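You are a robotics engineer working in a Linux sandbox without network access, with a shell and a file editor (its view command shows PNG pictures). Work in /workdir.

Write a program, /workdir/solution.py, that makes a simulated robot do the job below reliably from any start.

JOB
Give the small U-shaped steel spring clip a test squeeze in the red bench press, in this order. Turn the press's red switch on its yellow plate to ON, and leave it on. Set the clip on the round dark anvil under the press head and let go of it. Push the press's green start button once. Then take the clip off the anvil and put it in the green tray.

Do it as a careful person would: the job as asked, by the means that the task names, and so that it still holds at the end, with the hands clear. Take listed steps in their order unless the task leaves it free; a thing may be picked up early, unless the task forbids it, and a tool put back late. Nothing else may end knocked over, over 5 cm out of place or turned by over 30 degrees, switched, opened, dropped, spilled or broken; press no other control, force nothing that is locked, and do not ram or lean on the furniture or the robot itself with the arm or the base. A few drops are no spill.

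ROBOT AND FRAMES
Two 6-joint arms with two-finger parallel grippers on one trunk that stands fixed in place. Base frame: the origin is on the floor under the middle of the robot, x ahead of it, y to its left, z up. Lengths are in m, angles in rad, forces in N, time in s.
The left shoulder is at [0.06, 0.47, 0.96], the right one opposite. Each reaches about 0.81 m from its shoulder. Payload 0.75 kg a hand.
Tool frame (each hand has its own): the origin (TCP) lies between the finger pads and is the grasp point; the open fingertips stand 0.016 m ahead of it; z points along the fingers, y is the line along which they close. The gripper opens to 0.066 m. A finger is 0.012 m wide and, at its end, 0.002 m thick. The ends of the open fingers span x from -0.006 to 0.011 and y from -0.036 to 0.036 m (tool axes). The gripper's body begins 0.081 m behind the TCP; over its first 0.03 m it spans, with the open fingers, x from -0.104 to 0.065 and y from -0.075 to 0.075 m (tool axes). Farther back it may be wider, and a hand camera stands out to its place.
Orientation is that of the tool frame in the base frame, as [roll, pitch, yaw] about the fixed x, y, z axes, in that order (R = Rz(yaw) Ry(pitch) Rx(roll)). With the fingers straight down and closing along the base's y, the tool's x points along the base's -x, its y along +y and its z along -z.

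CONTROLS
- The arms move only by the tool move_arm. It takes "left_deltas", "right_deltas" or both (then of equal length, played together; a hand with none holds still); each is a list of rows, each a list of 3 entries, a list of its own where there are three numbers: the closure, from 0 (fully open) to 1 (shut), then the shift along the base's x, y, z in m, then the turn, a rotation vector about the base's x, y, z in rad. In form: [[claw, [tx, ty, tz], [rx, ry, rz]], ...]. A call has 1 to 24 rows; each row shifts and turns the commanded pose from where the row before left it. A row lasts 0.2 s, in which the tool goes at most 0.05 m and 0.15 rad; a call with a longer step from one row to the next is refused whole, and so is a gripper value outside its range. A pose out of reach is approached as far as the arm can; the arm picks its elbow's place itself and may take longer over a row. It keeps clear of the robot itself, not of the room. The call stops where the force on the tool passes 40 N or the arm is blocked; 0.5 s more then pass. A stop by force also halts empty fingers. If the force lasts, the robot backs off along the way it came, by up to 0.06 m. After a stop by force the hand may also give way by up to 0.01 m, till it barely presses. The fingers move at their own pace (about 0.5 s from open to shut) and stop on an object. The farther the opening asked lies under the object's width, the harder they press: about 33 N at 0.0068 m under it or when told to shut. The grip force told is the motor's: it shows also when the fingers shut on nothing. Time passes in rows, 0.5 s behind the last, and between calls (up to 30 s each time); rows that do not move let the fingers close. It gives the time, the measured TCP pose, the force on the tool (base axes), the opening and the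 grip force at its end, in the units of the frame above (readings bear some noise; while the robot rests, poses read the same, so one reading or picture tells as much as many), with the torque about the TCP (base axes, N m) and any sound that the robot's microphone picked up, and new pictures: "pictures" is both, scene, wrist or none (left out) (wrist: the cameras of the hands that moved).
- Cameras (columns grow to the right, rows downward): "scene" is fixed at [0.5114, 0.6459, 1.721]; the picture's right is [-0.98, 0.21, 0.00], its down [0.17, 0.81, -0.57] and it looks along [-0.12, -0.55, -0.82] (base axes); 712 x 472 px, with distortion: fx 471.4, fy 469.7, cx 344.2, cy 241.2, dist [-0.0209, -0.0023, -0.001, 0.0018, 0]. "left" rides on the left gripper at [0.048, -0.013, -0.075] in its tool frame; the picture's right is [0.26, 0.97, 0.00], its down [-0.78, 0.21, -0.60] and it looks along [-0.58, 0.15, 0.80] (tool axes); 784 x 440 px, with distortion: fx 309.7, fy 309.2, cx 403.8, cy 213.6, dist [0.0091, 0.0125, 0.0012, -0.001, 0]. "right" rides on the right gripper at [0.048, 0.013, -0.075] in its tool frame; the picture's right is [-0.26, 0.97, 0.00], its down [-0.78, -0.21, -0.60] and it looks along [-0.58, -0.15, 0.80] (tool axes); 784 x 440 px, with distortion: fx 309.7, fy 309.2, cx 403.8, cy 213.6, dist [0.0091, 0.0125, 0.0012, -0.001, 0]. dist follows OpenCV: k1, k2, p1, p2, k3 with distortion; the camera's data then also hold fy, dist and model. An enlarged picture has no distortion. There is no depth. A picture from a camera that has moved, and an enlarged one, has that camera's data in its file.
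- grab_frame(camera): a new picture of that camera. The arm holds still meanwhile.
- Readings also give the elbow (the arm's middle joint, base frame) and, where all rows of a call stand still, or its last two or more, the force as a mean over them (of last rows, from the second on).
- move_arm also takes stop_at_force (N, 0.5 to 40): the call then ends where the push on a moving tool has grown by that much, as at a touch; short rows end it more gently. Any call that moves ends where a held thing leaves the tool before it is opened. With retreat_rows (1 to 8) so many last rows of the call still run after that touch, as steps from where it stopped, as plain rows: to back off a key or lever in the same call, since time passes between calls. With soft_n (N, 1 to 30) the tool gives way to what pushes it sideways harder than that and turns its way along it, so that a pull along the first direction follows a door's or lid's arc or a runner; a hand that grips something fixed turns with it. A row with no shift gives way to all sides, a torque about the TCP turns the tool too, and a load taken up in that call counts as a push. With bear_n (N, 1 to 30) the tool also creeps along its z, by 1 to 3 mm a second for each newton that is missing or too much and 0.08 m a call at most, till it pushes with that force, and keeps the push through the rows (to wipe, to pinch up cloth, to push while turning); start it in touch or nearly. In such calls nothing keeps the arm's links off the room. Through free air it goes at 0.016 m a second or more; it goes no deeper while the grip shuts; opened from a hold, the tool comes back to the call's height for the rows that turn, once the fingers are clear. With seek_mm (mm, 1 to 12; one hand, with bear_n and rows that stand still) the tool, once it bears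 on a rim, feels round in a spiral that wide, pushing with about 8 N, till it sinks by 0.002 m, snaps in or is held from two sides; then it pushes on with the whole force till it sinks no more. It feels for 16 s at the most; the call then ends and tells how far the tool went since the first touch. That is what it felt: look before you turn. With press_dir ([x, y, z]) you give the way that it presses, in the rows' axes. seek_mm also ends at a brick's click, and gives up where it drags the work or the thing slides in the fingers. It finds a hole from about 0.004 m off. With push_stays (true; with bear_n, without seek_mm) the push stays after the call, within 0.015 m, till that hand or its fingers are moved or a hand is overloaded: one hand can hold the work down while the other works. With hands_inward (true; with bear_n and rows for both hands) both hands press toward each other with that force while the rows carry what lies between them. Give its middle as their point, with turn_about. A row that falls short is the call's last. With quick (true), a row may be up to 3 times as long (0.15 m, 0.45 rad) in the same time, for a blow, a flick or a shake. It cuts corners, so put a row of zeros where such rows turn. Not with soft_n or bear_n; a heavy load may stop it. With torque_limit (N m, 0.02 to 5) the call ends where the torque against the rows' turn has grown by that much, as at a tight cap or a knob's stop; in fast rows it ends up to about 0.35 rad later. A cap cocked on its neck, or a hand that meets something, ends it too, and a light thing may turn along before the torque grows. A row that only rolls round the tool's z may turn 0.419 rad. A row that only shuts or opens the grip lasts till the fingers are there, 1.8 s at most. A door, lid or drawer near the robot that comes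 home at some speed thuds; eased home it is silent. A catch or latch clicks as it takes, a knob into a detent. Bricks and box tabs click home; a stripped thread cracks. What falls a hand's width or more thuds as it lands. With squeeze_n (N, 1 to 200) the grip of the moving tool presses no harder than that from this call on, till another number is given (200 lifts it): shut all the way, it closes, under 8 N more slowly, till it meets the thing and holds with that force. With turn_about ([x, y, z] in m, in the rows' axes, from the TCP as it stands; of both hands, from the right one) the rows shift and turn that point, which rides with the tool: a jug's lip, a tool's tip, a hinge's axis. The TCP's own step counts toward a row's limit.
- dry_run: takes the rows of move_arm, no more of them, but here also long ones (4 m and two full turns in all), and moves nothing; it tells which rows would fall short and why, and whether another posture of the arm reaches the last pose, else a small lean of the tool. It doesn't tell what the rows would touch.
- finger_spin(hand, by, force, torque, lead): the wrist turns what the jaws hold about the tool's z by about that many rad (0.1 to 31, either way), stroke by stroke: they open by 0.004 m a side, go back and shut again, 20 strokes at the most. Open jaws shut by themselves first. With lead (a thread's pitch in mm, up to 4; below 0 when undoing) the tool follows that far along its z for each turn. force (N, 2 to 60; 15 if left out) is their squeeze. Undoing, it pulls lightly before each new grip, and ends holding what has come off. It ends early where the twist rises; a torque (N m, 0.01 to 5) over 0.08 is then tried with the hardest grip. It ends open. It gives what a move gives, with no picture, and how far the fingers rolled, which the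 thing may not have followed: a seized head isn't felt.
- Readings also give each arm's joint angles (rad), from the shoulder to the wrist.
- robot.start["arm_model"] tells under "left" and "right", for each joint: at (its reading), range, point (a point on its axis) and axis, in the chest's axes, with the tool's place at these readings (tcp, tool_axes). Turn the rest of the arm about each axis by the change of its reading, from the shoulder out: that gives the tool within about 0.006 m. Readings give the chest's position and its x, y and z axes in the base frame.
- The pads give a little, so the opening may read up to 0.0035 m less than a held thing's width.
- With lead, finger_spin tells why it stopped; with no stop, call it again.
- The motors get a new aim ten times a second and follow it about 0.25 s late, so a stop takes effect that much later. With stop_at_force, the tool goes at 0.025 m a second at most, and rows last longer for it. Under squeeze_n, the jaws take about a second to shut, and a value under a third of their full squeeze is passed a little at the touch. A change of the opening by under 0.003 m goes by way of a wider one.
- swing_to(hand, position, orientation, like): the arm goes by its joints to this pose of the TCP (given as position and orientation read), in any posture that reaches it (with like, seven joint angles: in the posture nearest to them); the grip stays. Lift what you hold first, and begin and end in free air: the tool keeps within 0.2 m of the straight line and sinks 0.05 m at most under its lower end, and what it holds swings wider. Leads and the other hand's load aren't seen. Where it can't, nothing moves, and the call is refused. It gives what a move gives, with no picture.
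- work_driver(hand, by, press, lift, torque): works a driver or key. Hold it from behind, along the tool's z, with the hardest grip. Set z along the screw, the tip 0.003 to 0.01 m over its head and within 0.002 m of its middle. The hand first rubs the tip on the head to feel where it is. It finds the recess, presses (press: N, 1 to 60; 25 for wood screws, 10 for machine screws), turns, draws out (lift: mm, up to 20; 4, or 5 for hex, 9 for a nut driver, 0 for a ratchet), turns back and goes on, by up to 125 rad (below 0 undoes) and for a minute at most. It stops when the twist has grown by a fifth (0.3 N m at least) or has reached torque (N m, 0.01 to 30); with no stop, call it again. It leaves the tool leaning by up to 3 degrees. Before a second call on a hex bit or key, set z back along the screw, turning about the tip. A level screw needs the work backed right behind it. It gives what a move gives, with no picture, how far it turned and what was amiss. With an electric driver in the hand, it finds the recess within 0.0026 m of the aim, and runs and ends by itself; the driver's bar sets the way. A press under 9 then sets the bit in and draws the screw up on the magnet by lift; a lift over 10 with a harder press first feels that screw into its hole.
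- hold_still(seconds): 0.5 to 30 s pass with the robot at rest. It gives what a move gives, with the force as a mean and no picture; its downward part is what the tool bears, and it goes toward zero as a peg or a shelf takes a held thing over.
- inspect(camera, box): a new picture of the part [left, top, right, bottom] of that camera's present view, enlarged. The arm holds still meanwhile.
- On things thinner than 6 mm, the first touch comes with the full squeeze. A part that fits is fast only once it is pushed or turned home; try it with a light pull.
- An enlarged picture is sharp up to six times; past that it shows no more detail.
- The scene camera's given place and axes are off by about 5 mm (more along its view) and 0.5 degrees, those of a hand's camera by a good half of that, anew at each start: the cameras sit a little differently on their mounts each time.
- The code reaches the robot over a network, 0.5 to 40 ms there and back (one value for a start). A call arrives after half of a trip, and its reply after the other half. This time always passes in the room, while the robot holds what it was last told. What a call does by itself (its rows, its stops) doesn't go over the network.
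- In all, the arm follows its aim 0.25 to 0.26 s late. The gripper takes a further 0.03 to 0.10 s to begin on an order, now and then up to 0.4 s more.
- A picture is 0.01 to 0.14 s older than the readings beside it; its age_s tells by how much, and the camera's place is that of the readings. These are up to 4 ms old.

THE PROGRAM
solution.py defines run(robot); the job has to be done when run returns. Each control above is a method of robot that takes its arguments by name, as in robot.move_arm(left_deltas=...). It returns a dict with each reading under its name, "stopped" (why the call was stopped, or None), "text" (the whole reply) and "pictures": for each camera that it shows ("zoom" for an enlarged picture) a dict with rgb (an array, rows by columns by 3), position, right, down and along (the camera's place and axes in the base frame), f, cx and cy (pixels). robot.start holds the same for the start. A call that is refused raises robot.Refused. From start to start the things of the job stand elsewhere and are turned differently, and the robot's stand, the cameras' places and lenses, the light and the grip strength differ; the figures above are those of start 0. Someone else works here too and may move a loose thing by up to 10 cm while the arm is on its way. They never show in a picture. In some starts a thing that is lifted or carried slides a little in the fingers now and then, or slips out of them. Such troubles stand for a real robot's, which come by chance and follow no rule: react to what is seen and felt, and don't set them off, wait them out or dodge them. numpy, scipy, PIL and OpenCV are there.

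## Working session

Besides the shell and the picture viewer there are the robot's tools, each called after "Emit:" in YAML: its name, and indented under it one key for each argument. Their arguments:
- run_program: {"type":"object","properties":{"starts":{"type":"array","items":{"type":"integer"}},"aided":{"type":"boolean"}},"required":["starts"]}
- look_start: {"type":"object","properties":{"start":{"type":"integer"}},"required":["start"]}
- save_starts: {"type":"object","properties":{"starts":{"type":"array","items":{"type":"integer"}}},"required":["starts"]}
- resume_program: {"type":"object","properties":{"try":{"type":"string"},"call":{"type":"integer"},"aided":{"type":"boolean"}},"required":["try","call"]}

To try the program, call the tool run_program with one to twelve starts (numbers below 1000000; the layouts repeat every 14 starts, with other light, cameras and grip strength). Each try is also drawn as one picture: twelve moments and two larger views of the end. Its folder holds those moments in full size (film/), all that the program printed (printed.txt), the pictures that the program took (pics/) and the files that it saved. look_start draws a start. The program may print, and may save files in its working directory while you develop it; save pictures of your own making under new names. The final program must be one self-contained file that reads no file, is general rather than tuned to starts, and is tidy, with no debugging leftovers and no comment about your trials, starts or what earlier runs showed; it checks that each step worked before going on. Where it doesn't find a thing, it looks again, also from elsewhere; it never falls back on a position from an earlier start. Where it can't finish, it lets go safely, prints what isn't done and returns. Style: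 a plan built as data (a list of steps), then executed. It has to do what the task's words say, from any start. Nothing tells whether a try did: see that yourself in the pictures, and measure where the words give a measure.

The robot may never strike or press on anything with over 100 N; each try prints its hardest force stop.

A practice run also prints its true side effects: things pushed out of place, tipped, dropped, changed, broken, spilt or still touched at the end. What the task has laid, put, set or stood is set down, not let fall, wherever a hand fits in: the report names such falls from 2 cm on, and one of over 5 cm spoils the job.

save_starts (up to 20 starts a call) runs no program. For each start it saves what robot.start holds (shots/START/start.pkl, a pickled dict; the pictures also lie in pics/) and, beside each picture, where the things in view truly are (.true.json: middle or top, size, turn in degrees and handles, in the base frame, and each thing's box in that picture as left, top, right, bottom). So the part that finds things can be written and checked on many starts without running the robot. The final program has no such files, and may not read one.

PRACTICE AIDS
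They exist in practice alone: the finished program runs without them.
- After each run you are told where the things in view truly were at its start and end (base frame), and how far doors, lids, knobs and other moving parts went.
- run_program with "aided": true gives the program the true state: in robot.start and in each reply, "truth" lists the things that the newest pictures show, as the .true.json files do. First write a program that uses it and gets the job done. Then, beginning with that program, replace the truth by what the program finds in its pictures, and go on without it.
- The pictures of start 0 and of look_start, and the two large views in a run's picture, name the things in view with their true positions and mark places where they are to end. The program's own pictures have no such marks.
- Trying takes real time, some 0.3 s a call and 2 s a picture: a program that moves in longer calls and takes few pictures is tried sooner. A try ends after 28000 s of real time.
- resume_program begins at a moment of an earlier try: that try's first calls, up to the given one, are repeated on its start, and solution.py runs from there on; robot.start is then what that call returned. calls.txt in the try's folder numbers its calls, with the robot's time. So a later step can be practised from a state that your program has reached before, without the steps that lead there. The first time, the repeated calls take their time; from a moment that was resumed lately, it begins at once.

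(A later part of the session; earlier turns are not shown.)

```bash
cd /workdir; cat parts/4_cell.py
```

```text
# ---------------------------------------------------------------- what is where

USUAL_BENCH_HEIGHT = 0.86
JOINT_ERRORS = deg([1.5, 1, 1, 3, 1.5, 2])
JOINT_DRIFT = deg([0.3, 0.4, 0.4, 0.6, 0.5, 0.5])       # between two far-apart postures
SCENE_ERRORS = [0.004, 0.004, 0.007, 0.007, 0.007, 0.007]
LENS_ERRORS = [0.002, 0.002, 0.002, 0.004, 0.004, 0.004]
HELD_ERRORS = [0.01, 0.0005, 0.01, 0.002, 0.2, 0.002]
LOOSE = [0.03, 0.03, 0.3]                               # a place and an angle that are about to be fitted
WIDE = (14, 10, 7, 5, 4, 3, 3)                          # pixels searched round each edge, pass by pass
SHAPES = {"press": (PRESS, RED, [-20, 20]), "tray": (TRAY, GREEN, [0, 45, 90, 135])}     # and angles to try


class Cell:
    """Where the things and the hands are, kept up to date from pictures."""

    def __init__(self, robot):
        self.robot = robot
        self.belief = Belief(left=JOINT_ERRORS, right=JOINT_ERRORS, scene=SCENE_ERRORS,
                             bench=[1], press=LOOSE, tray=LOOSE, clip=LOOSE)
        self.belief.reset("bench", USUAL_BENCH_HEIGHT, [0.006])
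        self.arms = [Arm(robot, side, self.belief) for side in ("left", "right")]
        self.scene = View(robot.start["pictures"]["scene"])
        self.known = set()                      # the things whose place is known
        self.rest, self.support = UPRIGHT, 0.0  # how the clip lies, and how far above the bench

    @property
    def bench(self):
        return self.belief["bench"][0]

    @property
    def foot(self):
        """The point of the ground under the clip."""
        return np.array([*self.belief["clip"][:2], self.bench + self.support])

    @property
    def holder(self):
        return next((arm for arm in self.arms if arm.held is not None), None)

    def frame(self, name, belief=None):
        belief = belief or self.belief
        x, y, yaw = np.moveaxis(belief[name], -1, 0)
        base = shift(x, y, belief["bench"][..., 0]) @ turn(Z, yaw)
        return base @ {"press": shift(z=-BENCH), "tray": np.eye(4), "clip": shift(z=self.support) @ RESTS[self.rest]}[name]

    def spot(self, name):
        return self.frame(name)[:3, 3]

    def local(self, name, points):
        return apply(inv(self.frame(name)), points)

    def ground(self, points):
        """Height above the bench of what lies under each point."""
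        press, tray = self.local("press", points)[:, :2], self.local("tray", points)[:, :2]
        return np.select([norm(press, axis=1) < ANVIL_RADIUS,
                          ((press > PRESS_BODY.low[:2]) & (press < PRESS_BODY.high[:2])).all(1),
                          (np.abs(tray) < TRAY_HALF[:2]).all(1) & ("tray" in self.known)],
                         [-BENCH, DECK - BENCH, TRAY_FLOOR], 0.0)

    def gaps(self, points, spare=()):
        """Distance from each point to the nearest known thing, up to 0.1."""
        gap = np.minimum(points[..., 2] - self.bench, 0.1)
        for name, solids in (("press", PRESS), ("tray", TRAY_WALLS), ("clip", [CLIP_BOX])):
            solids = [s for s in solids if s not in spare]
            if name in self.known and solids:
                local = self.local(name, points).astype(np.float32)
                near = box_distance(solids, local) < gap
                local = np.asfortranarray(local[near])
                gap[near] = np.minimum(gap[near], np.min([box_distance([s], local) for s in solids], 0))
        return gap

    # Pictures. view.eye(belief) is the camera's pose.

    def scene_view(self):
        """A picture from the fixed camera with the arms left out."""
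        view = View(self.robot.grab_frame(camera="scene")["pictures"]["scene"])
        view.camera, view.eye = "scene", lambda belief: view.told @ twist(belief["scene"])
        into = inv(view.eye(self.belief))
        for arm in self.arms:
            joints = np.array([arm.shoulder - (0, 0, 0.12), arm.shoulder, *arm.links(arm.joints),
                               (arm.tool @ shift(z=-0.12))[:3, 3]])
            limbs = [np.vstack([box(p - 0.035, p + 0.035) for p in pair]) for pair in zip(joints, joints[1:])]
            for part in limbs + [apply(arm.tool, p) for p in HAND_PARTS + both_fingers(FINGER, arm.opening)]:
                view.hide(apply(into, part), int(0.012 * view.focus[0]))
        return view

    def hand_view(self, arm):
        """A picture from a hand's camera with the fingers left out."""
        view = View(self.robot.grab_frame(camera=arm.side)["pictures"][arm.side])
        reading = arm.reading = arm.solve(view.told @ arm.lens)
        if arm.last_look is not None:
            self.belief.widen(arm.side, JOINT_DRIFT * np.clip(norm(reading - arm.last_look), 0.2, 1))
        arm.last_look = reading
        if arm.opening > OPEN - 0.001:
            self.adjust_lens(arm, view)
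        view.camera, view.tool = arm.side, arm.lens_error @ arm.lens
        view.eye = lambda belief: arm.forward(reading + belief[arm.side]) @ inv(view.tool)
        for finger in both_fingers(FINGER, arm.opening):
            view.hide(apply(view.tool, finger), 6)
        return view

    def enlarged(self, view, middle, radius):
        """A new picture of the part of a view round a point; None if that lies outside."""
        seen = apply(inv(view.eye(self.belief)), [middle])[0]
        half = max(radius * view.focus[0] / max(seen[2], 0.1), 45) * np.array([1.2, 0.9])
        low, high = (np.clip(view.pixels(seen) + s * half, 0, view.size - 1) for s in (-1, 1))
        if (high - low).min() < 40:
            return None
        zoom = View(self.robot.inspect(camera=view.camera, box=[int(v) for v in (*low, *high)])["pictures"]["zoom"])
        scale = zoom.focus / view.focus
        zoom.hidden = cv2.warpAffine(view.hidden, np.c_[np.diag(scale), zoom.centre - scale * view.centre],
                                     zoom.size.tolist())
        zoom.eye = view.eye
        return zoom

    def adjust_lens(self, arm, view):
        """Find how the camera sits on the hand from the open fingers, seen against their lightest backgrounds."""
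        arm.finger_pictures = arm.finger_pictures[-5:] + [view.grey]
        merged = copy.copy(view)
        merged.grey = np.percentile(arm.finger_pictures, 75, axis=0).astype(np.float32)
        fit = Belief(lens=LENS_ERRORS).fit(merged, lambda b: twist(b["lens"]) @ arm.lens,
                                           finger_borders(merged, arm.opening), (25, 20) + WIDE)
        if fit.share > 0.45:
            arm.lens_error = twist(fit.mean)

    def placer(self, view, name):
        return lambda belief: inv(view.eye(belief)) @ self.frame(name, belief)

    # The press and the tray

    def find(self, view, name):
        """Search a picture for the press or the tray by its colour, and fit it."""
        solids, colour, yaws = SHAPES[name]
        if name == "tray":
            view = view.without(PRESS, self.placer(view, "press")(self.belief), 4)
        middle = np.mean([s.points.mean(0) for s in solids if s.colour == colour], 0)
        mask = cv2.morphologyEx((view.colours == colour).astype(np.uint8), cv2.MORPH_OPEN, np.ones((5, 5)))
        _, _, stats, centres = cv2.connectedComponentsWithStats(mask)
        eye, height = view.eye(self.belief), self.frame(name)[2, 3]
        fits = []
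        for blob in np.argsort(-stats[1:, 4])[:3] + 1:
            ray = eye[:3, :3] @ view.rays(centres[blob])
            if stats[blob, 4] < 400 or ray[2] > -0.05:
                continue
            spot = eye[:3, 3] + ray * (height + middle[2] - eye[2, 3]) / ray[2]
            starts = inv(eye) @ pose(position=spot) @ turn(Z, deg(yaws)) @ pose(position=-middle)
            for start in starts:
                transform = overlay(view, solids, start, sliding(middle), (0.04, 0.04, 0.2))
                belief = self.belief.restarted(name, flat(eye @ transform), LOOSE)
                fits.append(belief.fit(view, self.placer(view, name), colour_borders(view, solids), WIDE))
        fits = [f for f in fits if f.share > 0.5 and f.count > 30]
        if fits:
            self.belief.adopt(max(fits, key=lambda f: f.share * f.count ** 0.5))
            self.known.add(name)
        return bool(fits)

    def follow_tray(self):
        """See whether the tray stands where it stood, and find it anew if not."""
        view = self.scene_view()
        free = view.without(PRESS, self.placer(view, "press")(self.belief), 4)
        belief = self.belief.restarted("tray", self.belief["tray"], LOOSE)
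        fit = belief.fit(free, self.placer(view, "tray"), colour_borders(free, TRAY), WIDE)
        if fit.share > 0.7 and fit.count > 30:
            self.belief.adopt(fit)
        else:
            self.find(view, "tray")

    def sight_press(self, view):
        """Correct a hand's place from the press in its picture."""
        place = self.placer(view, "press")
        fit = self.belief.fit(view, place, colour_borders(view, PRESS), WIDE)
        if fit.share < 0.7:
            guess = overlay(view, PRESS, place(self.belief), lambda t, v: twist((0, 0, 0, *v)) @ t, [0.04] * 3)
            fit = max(fit, self.belief.fit(view, place, colour_borders(view, PRESS), WIDE, guess), key=lambda f: f.share)
        good = fit.share > 0.5 and fit.count > 30
        if good:
            self.belief.adopt(fit)
        return good

    def switch_angle(self, view):
        """The angle of the white mark on the switch's bar, or None."""
        angle, radius = deg(np.arange(-70, 71, 2)), np.linspace(0.006, 0.015, 8)
        place = self.placer(view, "press")(self.belief)
        whiteness = view.smooth.min(2)
        scores = []
        for dy, dz in zip(*grid(*[np.arange(-0.002, 0.0021, 0.001)] * 2)):
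            marks = place @ pose(position=SWITCH + (0, dy, dz)) @ turn(X, angle)
            mark, left, right = (view.sample(whiteness, view.pixels(apply(marks, np.stack(grid([0], [y], radius), -1))))
                                 for y in (0, 0.003, -0.003))
            scores.append((mark - np.maximum(left, right)).mean(1))
        scores = np.max(scores, 0)
        return angle[scores.argmax()] if scores.max() > 15 else None

    def ram_gap(self, view):
        """How much of the red column shows in the way of the ram's stroke, seen from the front."""
        way = np.stack(grid([0], [-0.003, 0, 0.003], np.linspace(0.025, 0.052, 20)), -1)
        pixels = view.pixels(apply(self.placer(view, "press")(self.belief), way))
        return (view.at(view.colours, pixels) == RED).mean()

    # The clip

    def spot_clip(self, view, middle, radius, least):
        """Search a picture for the clip, lying in any way near a point, and fit it with at least some quality."""
        def fitted(rest, spot, angle, doubt=LOOSE[2]):
            turned = inv(eye) @ pose(position=spot) @ turn(Z, angle + np.linspace(-0.5, 0.5, 7) * doubt) @ RESTS[rest]
            offsets = np.c_[x, y, 0 * x] + deeper[:, None] * unit(turned[0, :3, 3])
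            i, j = cheapest(-clip_scores(view, maps, turned, offsets), "fit the clip")
            trial = copy.copy(self)
            trial.rest, trial.support = rest, spot[2] - self.bench
            trial.belief = self.belief.restarted("clip", (*spot[:2], angle), (*LOOSE[:2], doubt))
            trial.fit = fit_clip(trial.belief, view, trial.placer(view, "clip"), pose(position=offsets[j]) @ turned[i])
            trial.belief.adopt(trial.fit)
            return trial

        def merit(trial):
            alike = np.exp(-(np.sin(trial.belief["clip"][2] - yaw) / 0.07) ** 2)
            return quality(trial.fit) + (expected and trial.rest == self.rest) * (0.1 + 0.12 * alike)
        eye, yaw, expected = view.eye(self.belief), self.belief["clip"][2], radius < 0.03
        maps = edge_maps(view, 0.0012 * view.focus[0] / norm(middle - eye[:3, 3]))
        x, y, deeper = grid(*[np.linspace(-0.005, 0.005, 11)] * 2, np.linspace(-0.012, 0.012, 7))
        guesses = self.clip_guesses(view, middle, radius)
        if expected:
            guesses += [(self.rest, self.foot, yaw + flip, doubt) for flip in (0, np.pi) for doubt in (0.01, LOOSE[2])]
        best = max((fitted(*guess) for guess in guesses), key=merit, default=None)
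        if best is None or quality(best.fit) < least or best.fit.share < 0.55:
            self.known.discard("clip")
            return False
        self.rest, self.support = best.rest, best.support
        self.belief.adopt(best.fit)
        self.known.add("clip")
        return True

    def clip_guesses(self, view, middle, radius):
        """Rests, spots and angles near a point at which the clip's edges lie best on the picture's."""
        eye = view.eye(self.belief)
        distance = norm(middle - eye[:3, 3])
        maps = edge_maps(view, 0.0025 * view.focus[0] / distance)
        rest, yaw = grid(range(len(RESTS)), deg(np.arange(0, 360, 12)))
        spots = self.open_spots(view, middle, radius, maps)
        tiles = np.unique(np.rint((spots - middle) / (0.4 * distance)), axis=0, return_inverse=True)[1].ravel()
        scored, guesses = [], []
        for tile in set(tiles):
            group = spots[tiles == tile]
            transforms = inv(eye) @ pose(position=group.mean(0)) @ turn(Z, yaw) @ RESTS[rest]
            scores = clip_scores(view, maps, transforms, (group - group.mean(0)) @ eye[:3, :3])
            scored += zip(scores.max(1), rest, group[scores.argmax(1)], yaw)
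        for _, *new in sorted(scored, key=lambda s: -s[0]):
            if len(guesses) < 8 and not any(new[0] == old[0] and norm(new[1] - old[1]) < 0.004
                                            and np.cos(new[2] - old[2]) > 0.95 for old in guesses):
                guesses.append(new)
        return guesses

    def expect_clip(self, place):
        self.rest = np.argmax(RESTS[:, Z, :3] @ place[Z, :3])
        foot = place @ inv(RESTS[self.rest])
        self.support = self.ground(foot[None, :3, 3])[0]
        self.belief.reset("clip", flat(foot), LOOSE)

    def sight_held(self, arm, view):
        """Find how the clip sits between the fingers, in which it may have slid and tilted."""
        tilt, across = deg(np.arange(-48, 49, 3)), np.arange(-0.018, 0.019, 0.0015)
        offsets = np.stack(grid(across, [0], across), -1)
        maps = edge_maps(view, 0.0015 * view.focus[0] / norm(view.tool[:3, 3]))
        scores = clip_scores(view, maps, view.tool @ turn(Y, tilt) @ arm.held, offsets @ view.tool[:3, :3].T)
        guesses = [(*offsets[scores[i].argmax()], 0, tilt[i], 0) for i in np.argsort(-scores.max(1))[:16]]
        unknown = Belief(slide=HELD_ERRORS)
        fits = [fit_clip(unknown.restarted("slide", guess, HELD_ERRORS), view,
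                         lambda b: view.tool @ twist(b["slide"]) @ arm.held) for guess in [np.zeros(6)] + guesses]
        fit = max(fits, key=lambda f: quality(f) - 0.3 * abs(f.mean[4]))
        if fit.share > 0.5:
            arm.held = twist(fit.mean) @ arm.held
        return fit.share > 0.5

    def open_spots(self, view, middle, radius, maps):
        """Points near a middle where the clip could lie, in sight and with edges round them."""
        steps = np.arange(-radius, radius + 0.001, 0.003)
        spots = np.stack(grid(middle[0] + steps, middle[1] + steps, [self.bench]), -1)
        spots[:, 2] += self.ground(spots)
        eye = view.eye(self.belief)
        pixels = view.pixels(apply(inv(eye), spots + (0, 0, 0.015)))
        size = int(0.05 * view.focus[0] / norm(middle - eye[:3, 3])) + 1
        edges = np.array([view.at(cv2.blur(m, (size, size)), pixels) for m in maps])
        spots = spots[np.max([np.minimum(edges, np.roll(edges, k, 0)) for k in (3, 4)], (0, 1)) > 0.01]
        return spots[self.in_sight(view, spots) & (self.gaps(spots + (0, 0, 0.015), [CLIP_BOX]) > 0.006)]

    def in_sight(self, view, spots):
        """Whether a clip lying on each spot would show in a picture."""
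        eye = view.eye(self.belief)
        seen = apply(inv(eye), spots + (0, 0, 0.015))
        shows = (seen[:, 2] > 0.04) & view.shows(view.pixels(seen))
        for name, solids in (("press", PRESS), ("tray", TRAY_WALLS)):
            start = self.local(name, [eye[:3, 3]])[0]
            shows &= first_hit(solids, start, self.local(name, spots + (0, 0, 0.025)) - start)[0] > 1
        return shows


def fit_clip(belief, view, place, guess=None):
    """The clip's edges fitted to a picture, from nearly the right place."""
    millimetre = 0.001 * view.focus[0] / norm(place(belief)[:3, 3])
    reaches = [max(int(round(mm * millimetre)), 2) for mm in (1.5, 1.5, 1.2, 1, 1)]
    return belief.fit(view, place, clip_borders(view), reaches, guess, max(0.7 * millimetre, 0.8))


def quality(fit):
    return fit.count * (fit.share - 0.4) / 100


def sliding(middle):
    """Moves of a model on the bench: two shifts, and a turn about its middle."""
    return lambda t, v: t @ pose(position=middle + (v[0], v[1], 0)) @ turn(Z, v[2]) @ pose(position=-middle)


def flat(transform):
    return transform[0, 3], transform[1, 3], np.arctan2(transform[1, 0], transform[0, 0])
```

```bash
cd /workdir; cat parts/5_plan.py
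```

```text
# ---------------------------------------------------------------- choosing poses, grips and paths

STANDOFF, LIFT = 0.07, 0.006
DETOURS = [(0, 0.05), (0, 0.12), (0, 0.2), (0.06, 0.02), (0.1, 0.1), (0.18, 0.16)]     # toward the shoulder, up
SIDESTEPS = [(-0.06, 0, 0), (-0.06, 0.12, 0), (-0.06, -0.12, 0)]                        # away from the press
TRANSFER_COST, USUAL_GAP_COST = 3.0, 0.3
SPAN = 2 * CLIP_HALF[Y]
Grip = namedtuple("Grip", "tool width cost")    # the tool's pose in the clip's frame


def tip_at(depth):
    """Puts the fingertips so far past the origin."""
    return pose(position=(0, 0, depth) - FINGERTIP)


def all_grips():
    """Across both legs, deep or shallow; across the edges of one leg; or on the faces of one leg."""
    angle, roll = grid(deg(np.arange(5, 360, 10)), [0, np.pi])
    around = turn(Y, angle) @ turn(Z, roll)
    kinds = [(shift(z=0.008) @ around @ tip_at(0.008), SPAN, 0), (around @ tip_at(0.004), SPAN, 1)]
    for leg in np.array([1, -1]) * (SPAN - SHEET) / 2:
        kinds += [(shift(y=leg, z=0.004) @ turn(Z, deg(90)) @ around @ tip_at(0.01), 2 * CLIP_HALF[X], 2),
                  (shift(y=leg, z=0.007) @ around @ tip_at(0.008), SHEET, 4)]
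    grips = Grip(np.vstack([k[0] for k in kinds]), *np.repeat([k[1:] for k in kinds], len(angle), 0).T)
    through_base = (grips.width == SHEET) & (grips.tool[:, Z, Z] > 0.3)
    return Grip(*(a[~through_base] for a in grips))


GRIPS = all_grips()


def backed(tool, distance=STANDOFF):
    """A pose just off the ground and back along the fingers."""
    return shift(z=LIFT) @ tool @ shift(z=-distance)


def clearance(cell, arm, q, opening, spare=(), held=None):
    """The least gap between the things and an arm in each of some postures."""
    tool, (elbow, wrist) = arm.forward(q), arm.links(q)
    limbs = [elbow + t * (wrist - elbow) for t in (0.4, 0.6, 0.8, 1)] + [wrist + 0.04 * tool[..., :3, 2]]
    small = np.vstack(both_fingers(FINGER_SKIN, opening) + ([] if held is None else [apply(held, CLIP_SKIN)]))
    return np.min([cell.gaps(np.stack(limbs, -2), spare).min(-1) - 0.038,
                   cell.gaps(apply(tool, HAND_SKIN), spare).min(-1),
                   cell.gaps(apply(tool, small), spare).min(-1) + 0.004], 0)


def posture_costs(arm, q):
    """Cost of going through each of some runs of postures."""
    cost = arm.strain(q).max(1) + 0.05 * (q[:, 0, 3] ** 2 + q[:, 0, 5] ** 2)
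    return np.where(np.isnan(cost) | (np.abs(np.diff(q, axis=1)) > 1).any((1, 2)), np.inf, cost)


def pose_costs(cell, arm, tools, opening, spare=(), room=0.012):
    """Cost of going through each of some runs of poses: awkward postures and tight gaps count."""
    q = arm.solve(tools)
    cost = posture_costs(arm, q)
    for stage in range(q.shape[1]):
        left = np.isfinite(cost)
        gap = clearance(cell, arm, q[left, stage], opening, spare)
        cost[left] += np.where(gap > room * 0.45, (room / np.maximum(gap, 1e-3)) ** 2 / q.shape[1], np.inf)
    return cost


def cheapest(costs, what):
    if not np.isfinite(costs).any():
        raise Trouble(f"there is no way to {what}")
    return np.unravel_index(np.argmin(costs), np.shape(costs))


def leg(cell, arm, a, b):
    """The cost of going from one posture to another, and the gaps on the way. A held clip is to stay low."""
    q = np.linspace(a, b, 20)
    gap = clearance(cell, arm, q, arm.opening, held=arm.held)
    risk = (0.04 / np.maximum(gap, 0.002)) ** 2
    if arm.held is not None:
        points = arm.forward(q)[:, :3, 3]
        risk += 10 * (points[:, Z] - cell.bench) + 200 * np.maximum(-0.15 - cell.local("press", points)[:, X], 0)
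    return norm(b - a) * (1 + risk.mean()), gap


def travel(cell, arm, goal, tolerance=0.006):
    """Go to a pose through free air, by way of up to two other postures."""
    def detours(q):
        tool = arm.forward(q)
        inward = unit((arm.shoulder - tool[:3, 3]) * (1, 1, 0))
        others = arm.solve(pose(position=[back * inward + (0, 0, up) for back, up in DETOURS] + SIDESTEPS) @ tool)
        return [q, *others[np.isfinite(arm.strain(others))]]
    start, end = arm.joints, arm.solve(goal)
    if not np.isfinite(end).all():
        raise Trouble("a pose is out of reach")
    at_ends = clearance(cell, arm, np.array([start, end]), arm.opening, held=arm.held).min() - 0.002
    firsts = [(q, leg(cell, arm, start, q)) for q in detours(start)]
    lasts = [(q, leg(cell, arm, q, end)) for q in detours(end)]
    least, route = np.inf, []
    for (a, first), (b, last) in itertools.product(firsts, lasts):
        if first[0] + norm(b - a) + last[0] < least:
            costs, gaps = zip(first, leg(cell, arm, a, b), last)
            cost = sum(costs) + (1000 if np.min(gaps) < min(0.012, at_ends) else 0)
            if cost < least and np.min(gaps) >= min(0.002, at_ends):
                least, route = cost, zip((start, a, b), (a, b, end), gaps)
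    cheapest(least, f"move the {arm.side} arm there")
    for a, b, gap in route:
        if np.abs(b - a).max() > 0.005:
            arm.follow(b, FAST if gap.min() > 0.035 and arm.held is None else STEADY)
    arm.settle(goal, tolerance)


def viewpoints(cell, arm, target, distance, dip):
    """Poses from which a hand's camera sees a point, dipped about so much, and their costs."""
    heading, dips, roll, far = grid(deg(np.arange(-90, 91, 15)), deg(np.arange(20, 101, 10)), [0, np.pi], [1, 1.4, 2])
    tools = pose(position=target) @ pointing(heading, dips, roll) @ shift(0.4 * distance * far, 0, -distance * far)
    cost = pose_costs(cell, arm, tools[:, None], OPEN, room=0.05) + (dips - dip) ** 2 + 0.3 * heading ** 2 + far
    sight = np.linspace(target, (tools @ inv(arm.lens))[:, :3, 3], 20)[2:]
    return tools, cost + 5 * (cell.gaps(sight, [CLIP_BOX]).min(0) < 0)


def placements(spots, rests):
    """Poses of the clip lying on each spot in each of some ways, turned all round."""
    spot, yaw, rest = grid(np.arange(len(spots)), deg(np.arange(0, 360, 15)), rests)
    return pose(position=spots[spot]) @ turn(Z, yaw) @ RESTS[rest]


def free_spots(cell):
    """Clear spots on the bench beside the press, where the clip can be set down and gripped anew."""
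    side = np.sign(cell.local("press", [cell.frame("tray")[:3, 3]])[0, Y])
    spots = apply(cell.frame("press"), np.stack(grid([-0.12, -0.04], side * np.arange(0.2, 0.45, 0.06), [BENCH]), -1))
    gap = cell.gaps(spots + (0, 0, 0.06), [CLIP_BOX])
    return spots[(gap > 0.045) & (cell.ground(spots) == 0)][:6]


def holds(cell, places, grips):
    """The ways to hold the clip at some places: rows of side, place and grip, and their postures' costs."""
    upward = np.einsum("pi,gij->pgj", places[:, Z], grips.tool)
    under_ram = (norm(cell.local("press", places[:, :3, 3])[:, :2], axis=1) < 0.02) & (places[:, Z, Z] > 0.9)
    barred = under_ram[:, None] & (grips.width < SPAN)          # only the gap between the legs passes under the ram
    place, grip = np.nonzero((upward[..., Z] < -0.3) & (np.abs(upward[..., Y]) < 0.2) & ~barred)
    tools = (places[place] @ grips.tool[grip])[:, None]
    costs = np.array([posture_costs(arm, arm.solve(tools)) for arm in cell.arms])
    side, index = np.nonzero(np.isfinite(costs))
    return side, place[index], grip[index], costs[side, index]


def wide_for(width):
    return min(width + 0.0225, OPEN)


def alike(place, other):
    """A pose of the clip, or the same with its legs swapped: whichever is turned more like another."""
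    return place if place[:3, Y] @ other[:3, Y] > 0 else place @ turn(Z, np.pi)


def setting_down(cell, arm, place):
    """The tool's pose that puts the held clip at a place. The clip may lean a little where the hand needs the room."""
    lean, middle = deg(np.arange(-10, 11, 2)), pose(position=arm.held[:3, 3])
    tools = place @ inv(arm.held) @ middle @ turn(Y, lean) @ inv(middle)
    runs = np.stack([tools, backed(tools, 0.025)], 1)
    best, = cheapest(pose_costs(cell, arm, runs, wide_for(arm.width), room=0.006) + 100 * lean ** 2,
                     "set the clip down as it is held")
    return tools[best]


def next_transfer(cell, targets, surcharge):
    """The arm, grip and place that begin the cheapest chain of transfers from where the clip is to a target.

    Places, and arms with a grip, are the nodes of a graph. Gaps are worked out along its best chains only."""
    holder, grips = cell.holder, GRIPS
    stops = placements(free_spots(cell), sorted({UPRIGHT, ON_EDGE, cell.rest}))
    places = np.vstack([targets, stops] + ([] if holder else [cell.frame("clip")[None]]))
    if holder:
        grips = Grip(*(np.concatenate([[a], b]) for a, b in zip((inv(holder.held), holder.width, 0), GRIPS)))
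    side, place, grip, cost = holds(cell, places, grips)
    hand, nodes = len(places) + 2 * grip + side, len(places) + 2 * len(grips.cost)
    start = len(places) + cell.arms.index(holder) if holder else len(places) - 1
    tolls = np.r_[surcharge, TRANSFER_COST * np.where(stops[:, Z, Z] > 0.9, 0.5, 1.5), 0][place] + grips.cost[grip] / 2
    cost, unchecked = cost + tolls + USUAL_GAP_COST, np.ones(len(cost), bool)
    while True:
        graph = csr_matrix((cost, (place, hand)), (nodes, nodes))
        so_far = dijkstra(graph, False, start)
        to_go, onward, _ = dijkstra(graph, False, range(len(targets)), return_predecessors=True, min_only=True)
        cheapest(to_go[start], "move the clip on from where it is")
        chain = cost + np.minimum(so_far[place] + to_go[hand], so_far[hand] + to_go[place])
        chain[~unchecked] = np.inf
        if chain.min() > to_go[start] + 1e-6:
            break
        batch = np.argsort(chain)[:min(200, np.isfinite(chain).sum())]
        for k, width in set(zip(side[batch], grips.width[grip[batch]])):
            some = batch[(side[batch] == k) & (grips.width[grip[batch]] == width)]
            tools = places[place[some]] @ grips.tool[grip[some]]
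            runs = np.stack([tools, backed(tools, 0.025), backed(tools)], 1)
            cost[some] = tolls[some] + pose_costs(cell, cell.arms[k], runs, wide_for(width), [CLIP_BOX])
        unchecked[batch] = False
    first = start if holder else onward[start]
    grip, side = divmod(first - len(places), 2)
    return cell.arms[side], Grip(*(a[grip] for a in grips)), places[onward[first]]
```

```bash
cd /workdir; cat parts/6_job.py; echo ------; cat dev/foot.py; echo -----; cat dev/spy.py; ls dev
```

```text
# ---------------------------------------------------------------- the job

ATTEMPTS = 8
# The way of the shut fingers, from the bar's middle, as they push its upper end over from OFF to ON.
SWITCH_SWEEP = np.array([(0, 34, 9.5), (0, 23, 12.5), (0, 18, 16.5), (0, 12, 20.5), (0, 4, 23.5), (0, -3, 22.5),
                         (0, -6, 20.5), (0, -9, 17.5)]) / 1000


class Job:
    """The steps. Each looks at how things stand, so it can be made again after trouble."""

    def __init__(self, robot):
        self.robot, self.cell = robot, Cell(robot)
        self.sighted = set()                    # sides of the arms whose errors have been measured
        self.active = None                      # the arm at work
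        self.started, self.idle_gap = False, 1  # whether the button has been pushed; the gap under the resting ram

    # Moving about and looking

    def park(self, arm, heading=0.0):
        goal = pose(position=arm.shoulder + (0.18, 0, 0.21)) @ pointing(heading, deg(90))
        move, spin = difference(arm.tool, goal)
        if norm(move) > 0.06 or norm(spin) > 0.3:
            travel(self.cell, arm, goal, 0.03)

    def engage(self, arm):
        """Clear the other arm away, and measure this one's errors before it goes near anything."""
        for other in self.cell.arms:
            if other is not arm:
                self.park(other)
        self.active = arm
        if arm.side not in self.sighted:
            front = apply(self.cell.frame("press"), [(-0.05, 0, 0)])[0]
            if not any(self.cell.sight_press(view) for view in self.look_round(arm, front, 0.2, deg(60), 3)):
                raise Trouble(f"the {arm.side} hand's camera does not find the press")
            self.sighted.add(arm.side)

    def look_round(self, arm, target, distance, dip, count):
        """Pictures of a point from several sides."""
        tools, cost = viewpoints(self.cell, arm, target, distance, dip)
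        eyes = (tools @ inv(arm.lens))[:, :3, 3]
        for _ in range(count):
            if np.isfinite(cost).any():
                best = np.argmin(cost)
                travel(self.cell, arm, tools[best], 0.02)
                yield self.cell.hand_view(arm)
                cost[norm(eyes - eyes[best], axis=1) < 0.1] = np.inf

    def look_at_press(self, arm):
        view = self.cell.hand_view(arm)
        if not self.cell.sight_press(view):
            raise Trouble("the press is not seen where it should be")
        return view

    def look_at_clip(self, arm):
        view = self.cell.hand_view(arm)
        self.cell.sight_press(view.without([CLIP_BOX], self.cell.placer(view, "clip")(self.cell.belief), 4))
        if not self.cell.spot_clip(view, self.cell.spot("clip"), 0.024, 0.2):
            raise Trouble("the clip is not where it should be")

    def overviews(self):
        """Pictures of the whole bench: from the fixed camera, then from those on the hands."""
        yield self.cell.scene_view()
        for arm, heading in itertools.product(self.cell.arms, deg([-50, 0, 50])):
            self.park(arm, heading)
            yield self.cell.hand_view(arm)

    def look_by_hand(self, spot):
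        """A picture of a spot from whichever hand gets there best, each time from another side."""
        arm = min(self.cell.arms, key=lambda a: viewpoints(self.cell, a, spot, 0.2, deg(70))[1].min())
        self.engage(arm)
        for view in self.look_round(arm, spot, 0.2, deg(70), 1):
            self.cell.sight_press(view)
            arm.sore.append(arm.joints)
            return view
        return self.cell.scene_view()

    def search(self, view, spot):
        """Look for the clip in an enlarged part of a view, and make sure of it in a larger enlargement."""
        cell = self.cell
        for radius, reach, least in ((0.15, 0.125, 0.25), (0.05, 0.012, 0.4)):
            zoom = cell.enlarged(view, spot, radius)
            if zoom is None or not cell.spot_clip(zoom, spot, reach, least):
                cell.known.discard("clip")
                return False
            spot = cell.spot("clip")
        return True

    def locate_clip(self):
        """Look wherever the clip is most likely: with the fixed camera if that shows the place, else with a hand."""
        cell = self.cell
        spots = np.stack(grid(np.arange(-0.2, 0.25, 0.03), np.arange(-0.5, 0.9, 0.03), [BENCH]), -1)
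        spots = apply(cell.frame("press"), spots)
        spots[:, Z] += cell.ground(spots)
        spots = spots[cell.gaps(spots + (0, 0, 0.015)) > 0.006]
        last = cell.foot if cell.belief["clip"].any() else (cell.spot("press") + cell.spot("tray")) / 2 - (0.1, 0, 0)
        odds, unseen = 1 / (1 + (norm((spots - last)[:, :2], axis=1) / 0.12) ** 4), np.ones(len(spots))
        near = np.exp(-(cdist(spots, spots) / 0.12) ** 4)
        for _ in range(12):
            view = cell.scene_view()
            from_afar, by_hand = (near * odds * unseen * cell.in_sight(view, spots)).sum(1), (near * odds).sum(1)
            if from_afar.max() > 0.3 * by_hand.max():
                best = from_afar.argmax()
                unseen *= 1 - near[best] * cell.in_sight(view, spots)
            else:
                best = by_hand.argmax()
                view = self.look_by_hand(spots[best])
            if self.search(view, spots[best]):
                return
            odds *= 1 - near[best] * np.where(cell.in_sight(view, spots), 0.9, 0.3)
        raise Trouble("the clip is not to be seen")

    # Working the controls

    def line_up(self, runs, surcharge, spare, what):
        """Go before the cheapest of some runs of poses, given in the press's frame; gives the arm and the run."""
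        cell = self.cell
        runs = np.concatenate([backed(runs[:, :1]), runs, backed(runs[:, -1:])], 1)
        costs = [pose_costs(cell, arm, cell.frame("press") @ runs, 0, spare) + surcharge + 0.2 * (arm is not self.active)
                 for arm in cell.arms]
        side, best = cheapest(costs, what)
        self.engage(cell.arms[side])
        travel(cell, cell.arms[side], cell.frame("press") @ runs[best, 0])
        return cell.arms[side], runs[best]

    def push(self, arm, run):
        """Take the shut fingers through a run till the control is heard or holds them up, and draw back."""
        run, nudge = self.cell.frame("press") @ run, np.zeros(3)
        arm.sounds.clear()
        arm.grip(0)
        arm.glide(run[0], run[1])
        arm.settle(run[1], 0.0018)
        with suppress(Trouble):
            for tool in run[2:-1]:
                if not arm.sounds:
                    arm.follow(arm.solve(pose(position=nudge) @ tool), SLOW, touching=True)
                    nudge = np.clip(nudge + (0.6, 0, 0.4) * difference(arm.tool, tool)[0], -0.003, 0.003)
        arm.follow(arm.line(run[-1]), STEADY)
        arm.grip(OPEN)

    # Handling the clip

    def pick(self, arm, grip):
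        cell = self.cell
        self.engage(arm)
        planned = cell.frame("clip")
        travel(cell, arm, backed(planned @ grip.tool))
        for distance in (0.03, None):
            self.look_at_clip(arm)
            found = alike(cell.frame("clip"), planned)
            goal = found @ grip.tool
            runs = np.array([[goal, backed(goal, 0.03)]])
            if (norm(difference(planned, found)[1]) > 0.35
                    or np.isinf(pose_costs(cell, arm, runs, wide_for(grip.width), [CLIP_BOX], 0.006))):
                raise Trouble("the clip lies otherwise than was thought")
            if distance:
                arm.reach(backed(goal, distance), 0.005)
        if wide_for(grip.width) < OPEN:
            arm.grip(wide_for(grip.width))
        arm.reach(goal)
        seat = inv(goal) @ arm.tool
        arm.grip(0)
        cell.known.discard("clip")
        if not arm.grips(grip.width):
            arm.grip(wide_for(grip.width))
            raise Trouble("the fingers missed the clip")
        arm.held = inv(goal @ shift(seat[X, 3], 0, seat[Z, 3]) @ turn(Y, seat[X, Z])) @ cell.frame("clip")
        arm.width = grip.width
        arm.glide(backed(goal, 0), backed(goal))

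    def put(self, arm, place, grip):
        """Set the held clip down at a place given in the press's frame."""
        cell = self.cell
        place = alike(place, place @ grip.tool @ arm.held)
        spot = (cell.frame("press") @ place)[None, :3, 3]
        ground = cell.ground(spot)
        travel(cell, arm, backed(cell.frame("press") @ place @ inv(arm.held)))
        if ground == TRAY_FLOOR:
            cell.follow_tray()
        for distance in (0.025, 0):
            view = cell.hand_view(arm)
            cell.sight_held(arm, view)
            cell.sight_press(view.without([CLIP_BOX], view.tool @ arm.held, 4))
            if cell.ground(spot) != ground:
                raise Trouble("the tray has been moved")
            goal = setting_down(cell, arm, cell.frame("press") @ place)
            arm.reach(backed(goal, distance), 0.005 if distance else 0.0025)
        arm.follow(arm.line(shift(z=-0.003) @ goal), SLOW, touching=True)
        cell.expect_clip(cell.frame("press") @ place)
        arm.held = None
        arm.grip(wide_for(arm.width))
        arm.glide(backed(goal, 0.015), backed(goal))
        if arm.closure:
            arm.grip(OPEN)
        self.look_at_clip(arm)

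    def bring(self, name, targets, surcharge, arrived):
        """Move the clip, in as many transfers as it takes, to one of some poses in a thing's frame."""
        cell = self.cell
        for _ in range(6):
            cell.follow_tray()
            if not cell.holder and "clip" not in cell.known:
                self.locate_clip()
            if not cell.holder and arrived(cell.local(name, [cell.spot("clip")])[0]):
                return
            arm, grip, place = next_transfer(cell, cell.frame(name) @ targets, surcharge)
            place = inv(cell.frame("press")) @ place
            if not cell.holder:
                self.pick(arm, grip)
            self.put(arm, place, grip)
        raise Trouble("the clip does not get there")

    # The steps

    def survey(self):
        cell = self.cell
        cell.find(cell.scene_view(), "press")
        for arm in cell.arms:
            self.park(arm)
        for view in self.overviews():
            cell.find(view, "press")
            if "press" in cell.known and cell.find(view, "tray"):
                return self.locate_clip()
        raise Trouble("the press and the tray are not both to be seen")

    def switch_on(self):
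        def is_on(slack):
            angle = self.cell.switch_angle(self.look_at_press(arm))
            return angle is not None and angle > SWITCH_ON - slack
        heading, dip, roll = grid(deg([-20, -10, 0, 10]), deg([35, 45, 55]), [0, np.pi])
        runs = pose(position=SWITCH + SWITCH_SWEEP) @ (pointing(heading, dip, roll) @ tip_at(0.014))[:, None]
        surcharge = 4 * (heading - deg(-10)) ** 2 + 4 * (dip - deg(45)) ** 2
        arm, run = self.line_up(runs, surcharge, [BAR, KNOB], "turn the switch")
        if is_on(deg(4)):
            return
        for again in (False, True):
            self.push(arm, run)
            if is_on(deg(8 if arm.sounds or again else 2)):
                return
        raise Trouble("the switch is not seen at ON")

    def load(self):
        targets = placements(np.zeros((1, 3)), [UPRIGHT])
        self.bring("press", targets, np.abs(targets[:, Y, X]),
                   lambda spot: self.cell.rest == UPRIGHT and norm(spot[:2]) < 0.007)

    def start_press(self):
        """A push that was heard, or that moved the ram, is never made again."""
        if self.started:
            return
        heading, dip = grid(deg([-10, 0, 10]), deg([20, 25, 30, 35]))
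        touch = pose(position=BUTTON) @ pointing(heading, dip) @ tip_at(0)
        runs = np.stack([shift(x=-0.01) @ touch, shift(x=0.007) @ touch], 1)
        arm, run = self.line_up(runs, 10 * heading ** 2 + dip, [CAP, BEZEL, PRESS_BODY], "push the button")
        self.idle_gap = self.cell.ram_gap(self.look_at_press(arm))
        try:
            self.push(arm, run)
        finally:
            self.started = bool(arm.sounds)
        if self.cell.ram_gap(self.look_at_press(arm)) < 0.5 * self.idle_gap:
            self.started = True
        elif self.started:
            print("The button clicked, but the ram was not seen to come down.")
        else:
            raise Trouble("the press has not started")

    def await_ram(self):
        for seconds in (6, 3, 3, 8):
            self.robot.hold_still(seconds=seconds)
            if self.cell.ram_gap(self.look_at_press(self.active)) > 0.85 * self.idle_gap - 0.05:
                return
        raise Trouble("the ram has not risen")

    def unload(self):
        spots = np.stack(grid([-0.08, -0.04, 0, 0.04, 0.08], [-0.035, 0, 0.035], [TRAY_FLOOR]), -1)
        targets = placements(spots, [UPRIGHT])
        self.bring("tray", targets, 5 * norm(targets[:, :2, 3], axis=1),
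                   lambda spot: (np.abs(spot) < TRAY_HALF - TRAY_WALL).all())

    def clear_hands(self):
        for arm in self.cell.arms:
            self.park(arm)

    def recover(self):
        """After trouble: see whether the clip is still held, and draw back out of a tight place."""
        cell, arm = self.cell, self.active
        if arm is None:
            return
        arm.sore.append(arm.joints)
        if arm.held is not None:
            place, arm.held = arm.tool @ arm.held, None
            arm.grip(0)
            if arm.grips(arm.width):
                arm.held = inv(arm.tool) @ place
            else:
                cell.expect_clip(place)
        if clearance(cell, arm, arm.joints[None], arm.opening, held=arm.held) < 0.035:
            path = arm.line(backed(arm.tool))
            arm.follow(np.vstack([arm.joints, path[np.isfinite(path).all(1)]]), SLOW)
        if arm.held is None and arm.closure:
            arm.grip(OPEN)

    def let_go(self):
        """Set a held clip down, on a free spot if that can be done, and take the hands away."""
        cell = self.cell
        with suppress(Exception):
            self.recover()
            if cell.holder:
                spots = inv(cell.frame("press")) @ placements(free_spots(cell), range(len(RESTS)))
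                self.bring("press", spots, 0, lambda spot: True)
        arm = cell.holder
        if arm:
            points = apply(arm.tool @ arm.held, CLIP_SKIN)
            with suppress(Trouble):
                arm.glide(shift(z=(cell.bench + cell.ground(points) - points[:, Z]).max()) @ arm.tool)
            arm.held = None
            arm.grip(OPEN)
        with suppress(Trouble):
            self.recover()
            self.clear_hands()


PLAN = [("find the press, the tray and the clip", Job.survey),
        ("turn the switch to ON", Job.switch_on),
        ("set the clip on the anvil", Job.load),
        ("push the start button", Job.start_press),
        ("wait for the ram to rise", Job.await_ram),
        ("put the clip in the tray", Job.unload),
        ("clear the hands", Job.clear_hands)]


def run(robot):
    job = Job(robot)
    for number, (name, step) in enumerate(PLAN):
        for attempt in range(ATTEMPTS):
            try:
                if attempt:
                    job.recover()
                step(job)
                break
            except Exception as trouble:
                print(f"Trouble, trying to {name}: {trouble}.")
        else:
            job.let_go()
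            print("Not done:", "; ".join(name for name, _ in PLAN[number:]))
            return
    print("Done.")
------


# ==== development footer
import sys as _sys
_sys.path.insert(0, "/workdir/dev")
import spy as _spy
_run = run
def run(robot):
    _spy.go(globals(), _run, robot)
-----
"""Development logging: writes log.txt and log.pkl (pictures, state, truth) into the run folder."""
import pickle,time,copy,traceback,numpy as np
def go(G,run,robot):
    np.set_printoptions(precision=1,suppress=True,linewidth=200)
    f=open('log.txt','w'); t0=time.time(); S=dict(n=0,pic=0,truth={},last=None,clock=0,job=None); recs=[]
    def L(*a): print('%4.0f c%-3d %5.1f'%(time.time()-t0,S['n'],S['clock']),*a,file=f); f.flush()
    def note(r):
        for t in r.get('truth') or []: S['truth'][t['name']]=t
        S['clock']=r.get('clock',S['clock'])
    note(robot.start); c0=time.process_time(),time.thread_time()
    class Proxy:
        start=robot.start; Refused=robot.Refused
        def __getattr__(s,name):
            def call(**k):
                r=getattr(robot,name)(**k); S['n']+=1; note(r)
                if r.get('pictures'): S['pic']+=1; S['last']=list(r['pictures'].values())[0]
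                if name in('move_arm','hold_still'):
                    extra={k2:v for k2,v in r.items() if not k2.startswith(('left','right','chest')) and k2 not in('clock','text','truth','pictures','stops so far') and v}
                    h='left' if 'left_deltas' in k else 'right'; rows=k.get(h+'_deltas',[])
                    L('    ',name,h[0],len(rows),'claw %.2f'%(rows[-1][0] if rows else 0),'w %.1f'%(1e3*r[h+'_gripper_width']),'F',np.array(r[h+'_ft_force']),extra or '')
                return r
            return call
    Cell,Job,Arm=G['Cell'],G['Job'],G['Arm']
    def state(c): return dict(mean=c.belief.mean.copy(),cov=c.belief.cov.copy(),known=set(c.known),rest=c.rest,support=c.support,arms=[{k:copy.copy(getattr(a,k)) for k in('reading','opening','held','lens','lens_error')} for a in c.arms])
    def cliperr(c):
        t=S['truth'].get('u-shaped spacer'); a=S['truth'].get('rivet anvil')
        if not t or not a or 'top' not in a: return 'at %s'%(c.frame('clip')[:3,3]*1e3)
        e=c.local('press',[c.frame('clip')[:3,3]])[0]-(np.array(t['centre'])-a['top'])
        return 'err %s yaw %.1f (true %s %s tilt %s)'%(e*1e3,(np.degrees(c.belief['clip'][2]-c.belief['press'][2])-t['yaw']+180)%360-180,(np.array(t['centre'])-a['top'])*1e3,t['yaw'],t.get('tilt'))
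    def wrap(cls,name,after,before=None):
        if not hasattr(cls,name) and not (isinstance(cls,dict) and name in cls): return
        fn=cls[name] if isinstance(cls,dict) else getattr(cls,name)
        def w(*a,**k):
            pre=before(*a,**k) if before else None; t=time.time()
            r=fn(*a,**k)
            if after: after(r,pre,time.time()-t,*a,**k)
            return r
        if isinstance(cls,dict): cls[name]=w
        else: setattr(cls,name,w)
    def viewed(r,pre,t,c,*a,**k):
        if r is not None: r.pic=S['last']; r.no=S['pic']; r.side=a[0].side if a and hasattr(a[0],'side') else None; r.truth=copy.deepcopy(S['truth'])
    wrap(Cell,'scene_view',viewed); wrap(Cell,'hand_view',viewed)
    def zoomed(r,pre,t,c,v,m,rad):
        if r is not None: r.pic=S['last']; r.no=S['pic']; r.side=v.side; r.truth=copy.deepcopy(S['truth'])
    wrap(Cell,'enlarged',zoomed)
    def rec(kind,view,pre,args,res): recs.append(dict(kind=kind,pic=view.pic,no=view.no,side=view.side,state=pre,args=args,res=res,truth=view.truth,hidden=np.packbits(view.hidden)))
    wrap(Cell,'find',lambda r,pre,t,c,v,n:(rec('find',v,pre,n,r),L('find',n,'#%d'%v.no,r,c.belief[n]*[1e3,1e3,57.3],'t%.1f'%t)),lambda c,*a:state(c))
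    last={}
    wrap(G['Belief'],'fit',lambda r,*a,**k:last.setdefault('fits',[]).append(r))
    def sp(r,pre,t,c,v):
        if not v.side: return
        rec('press',v,pre,None,r); arm=[a for a in c.arms if a.side==v.side][0]; b=copy.copy(c.belief); b.mean=pre['mean']
        rel=lambda b:(np.linalg.inv(c.frame('press',b))@arm.forward(arm.reading+b[arm.side]))
        m,s=G['difference'](rel(b),rel(c.belief))
        L('press #%d'%v.no,r,['%.2f/%d'%(x.share,x.count) for x in last['fits'][-1:]],'moved',m*1e3,np.degrees(s),'dq',np.degrees(c.belief[arm.side]),'lens',arm.lens_error[:3,3]*1e3,'t%.1f'%t)
    wrap(Cell,'sight_press',sp,lambda c,*a:state(c))
    def q(c):
        fs=last.pop('cfits',[]); f=max(fs,key=G['quality']) if fs else None
        return 'q %.2f %.2f %d'%((G['quality'](f),f.share,f.count) if f else (0,0,0))
    wrap(G,'fit_clip',lambda r,*a,**k:last.setdefault('cfits',[]).append(r))
    wrap(G,'cheapest',lambda r,pre,t,costs,what:last.__setitem__('total',float(np.min(costs))))
    wrap(Cell,'spot_clip',lambda r,pre,t,c,v,*a,**k:(rec('clip',v,pre,a,r),L('clip #%d'%v.no,v.side,r,q(c),'rest',c.rest,cliperr(c) if r else '','t%.1f'%t)),lambda c,*a,**k:state(c))
    def sh(r,pre,t,c,arm,v):
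        rec('held',v,pre,None,r); h=pre['arms'][c.arms.index(arm)]['held']; m,s=G['difference'](h,arm.held); L('held #%d'%v.no,r,q(c),'slid',m*1e3,np.degrees(s),'t%.1f'%t)
    wrap(Cell,'sight_held',sh,lambda c,*a:state(c))
    wrap(Cell,'switch_angle',lambda r,pre,t,c,v:(rec('switch',v,pre,None,r),L('switch #%d'%v.no,None if r is None else round(np.degrees(r)),'true',S['truth'].get('rivet press power switch',{}).get('now'))),lambda c,*a:state(c))
    wrap(Cell,'ram_gap',lambda r,pre,t,c,v:L('ram gap %.2f'%r,'true',S['truth'].get('rivet snap',{}).get('now')))
    wrap(Cell,'follow_tray',lambda r,pre,t,c:L('tray',c.belief['tray']*[1e3,1e3,57.3],['%.2f/%d'%(x.share,x.count) for x in last['fits'][-1:]],'t%.1f'%t))
    def d(arm,T): return '(%.2f,%.2f,%.2f) h%.0f d%.0f q%s'%(*T[:3,3],np.degrees(np.arctan2(T[1,2],T[0,2])),np.degrees(np.arcsin(-T[2,2])),np.degrees(arm.solve(T)).round().astype(int))
    wrap(G,'next_transfer',lambda r,pre,t,c,*a:L('PLAN',r[0].side,'w%.0f'%(r[1].width*1e3),d(r[0],c.frame('clip')@r[1].tool),'->',d(r[0],r[2]@r[1].tool),'tot %.1f t%.1f'%(last['total'],t)))
    wrap(G,'travel',None,lambda c,arm,goal,*a,**k:L('travel',arm.side,d(arm,goal)))
    def st(r,pre,t,arm,goal,*a):
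        m,s=G['difference'](arm.tool,goal); L('  settled',m*1e3,np.degrees(s))
    wrap(Arm,'settle',st)
    moves=[]
    def fo(r,pre,t,arm,path,pace,touching=False):
        aim=np.atleast_2d(path)[-1]-arm.belief[arm.side]; moves.append(dict(side=arm.side,aim=aim,c0=pre[0],r0=pre[1],c1=arm.command,r1=arm.reading,touching=touching,n=S['n']))
        if touching: L('   touch err',np.degrees(aim-arm.reading),G['difference'](arm.tool,arm.forward(np.atleast_2d(path)[-1]))[0]*1e3,{k[-9:]:v.get('now') for k,v in S['truth'].items() if k.startswith('rivet') and 'now' in v})
    wrap(Arm,'follow',fo,lambda arm,*a,**k:(arm.command,arm.reading))
    for n in('pick','put','locate_clip','recover','look_by_hand','let_go'): wrap(Job,n,None,lambda *a,n=n,**k:L('==',n))
    saves={}
    def dump(job):
        c=job.cell
        return copy.deepcopy(dict(cell={k:v for k,v in vars(c).items() if k not in('robot','arms','scene','belief')},mean=c.belief.mean,cov=c.belief.cov,
            arms=[{k:v for k,v in vars(a).items() if k not in('robot','belief')} for a in c.arms],job={k:v for k,v in vars(job).items() if k not in('robot','cell','active')}))
    import os
    if os.path.exists('/workdir/dev/resume.txt') and robot.start.get('clock',0)>0:
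        run_name,call=open('/workdir/dev/resume.txt').read().split(); old=pickle.load(open(f'/workdir/runs/{run_name}/log.pkl','rb')); name,sv=old['saves'][int(call)]
        Proxy.start=old['start']; note(old['start']); note(robot.start); init=Job.__init__
        def init2(job,r):
            init(job,r); c=job.cell; vars(c).update(sv['cell']); c.belief.mean,c.belief.cov=sv['mean'],sv['cov']; vars(job).update(sv['job'])
            for a,v in zip(c.arms,sv['arms']): vars(a).update(v)
        Job.__init__=init2; del G['PLAN'][:[p[0] for p in G['PLAN']].index(name)]; S['n']=int(call); del old
    for i,step in enumerate(G['PLAN']):
        def w(job,*a,fn=step[1],name=step[0]):
            L('=====',name); saves[S['n']]=(name,dump(job))
            return fn(job,*a)
        G['PLAN'][i]=(step[0],w,*step[2:])
    def pr(*a):
        import sys
        L('PRINT',*a); print(*a); e=sys.exc_info()[1]
        if e is not None and not isinstance(e,G['Trouble']): L(traceback.format_exc()); print('BUG',traceback.format_exc()[-400:])
    G['print']=pr
    try: run(Proxy())
    except Exception: L(traceback.format_exc()); print(traceback.format_exc()[-600:])
    finally:
        L('end cpu %.0f thread %.0f'%(time.process_time()-c0[0],time.thread_time()-c0[1])); pickle.dump(dict(start=Proxy.start,recs=recs,moves=moves,saves=saves),open('log.pkl','wb'))
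__pycache__
ba.py
build.sh
cal.pkl
core.py
dr.py
ed.py
fit1.py
fit2.py
fit3.py
fit4.py
foot.py
foot2.py
foot3.py
k.py
mont.py
pv.py
replay.py
shape.py
spy.py
t1.py
t10.py
t11.py
t12.py
t13.py
t14.py
t15.py
t16.py
t17.py
t18.py
t19.py
t2.py
t20.py
t21.py
t22.py
t23.py
t24.py
t25.py
t3.py
t4.py
t5.py
t6.py
t7.py
t8.py
t9.py
tb.py
v.py
x.py
```

```bash
cd /workdir; cp -r parts /tmp/parts_v5; awk 'length>120{print FILENAME": "FNR": "length}' parts/*.py; python3 -m pyflakes dev/core.py 2>&1 | head; cat dev/ed.py; cat dev/foot3.py | head -60; for f in parts/*.py; do echo $f; tail -c 30 $f | xxd | tail -1; done
```

```text
parts/4_cell.py: 44: 123
parts/4_cell.py: 174: 121
parts/6_job.py: 119: 121
python3.13: No module named pyflakes
def sub(f,a,b):
    s=open(f).read(); assert s.count(a)==1,(f,a,s.count(a)); open(f,'w').write(s.replace(a,b))


# ==== experiment footer
import sys as _sys
_sys.path.insert(0, "/workdir/dev")
import spy as _spy
_T={}
def _again(job):
    job.started=False; job.start_press()
def _until(t,key=None):
    def f(job):
        while True:
            now=job.robot.hold_still(seconds=0.5)["clock"]; left=t+_T.get(key,0)-now
            if left<1: return
            job.robot.hold_still(seconds=min(30,left))
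    return f
def _mark(job): _T['on']=job.robot.hold_still(seconds=0.5)["clock"]-4
def _quick(job):
    job.started=False; job.start_press()
_P=list(PLAN)
def run(robot,_run=run):
    late=robot.start["right_position"][1]<-0.4
    PLAN[:]=[_P[0]]+([("w",_until(380))] if late else [])+[_P[1],("mark",_mark),("push",_again)]
    for t in ((215,235,255,290) if late else (222,242,262,282,302,322)): PLAN.extend([("w",_until(t-7,'on')),("push",_again)])
    _spy.go(globals(), _run, robot)
parts/1_shapes.py
parts/2_arm.py
parts/3_view.py
parts/4_cell.py
parts/5_plan.py
parts/6_job.pybash: xxd: command not found
bash: xxd: command not found
bash: xxd: command not found
bash: xxd: command not found
bash: xxd: command not found
bash: xxd: command not found
```

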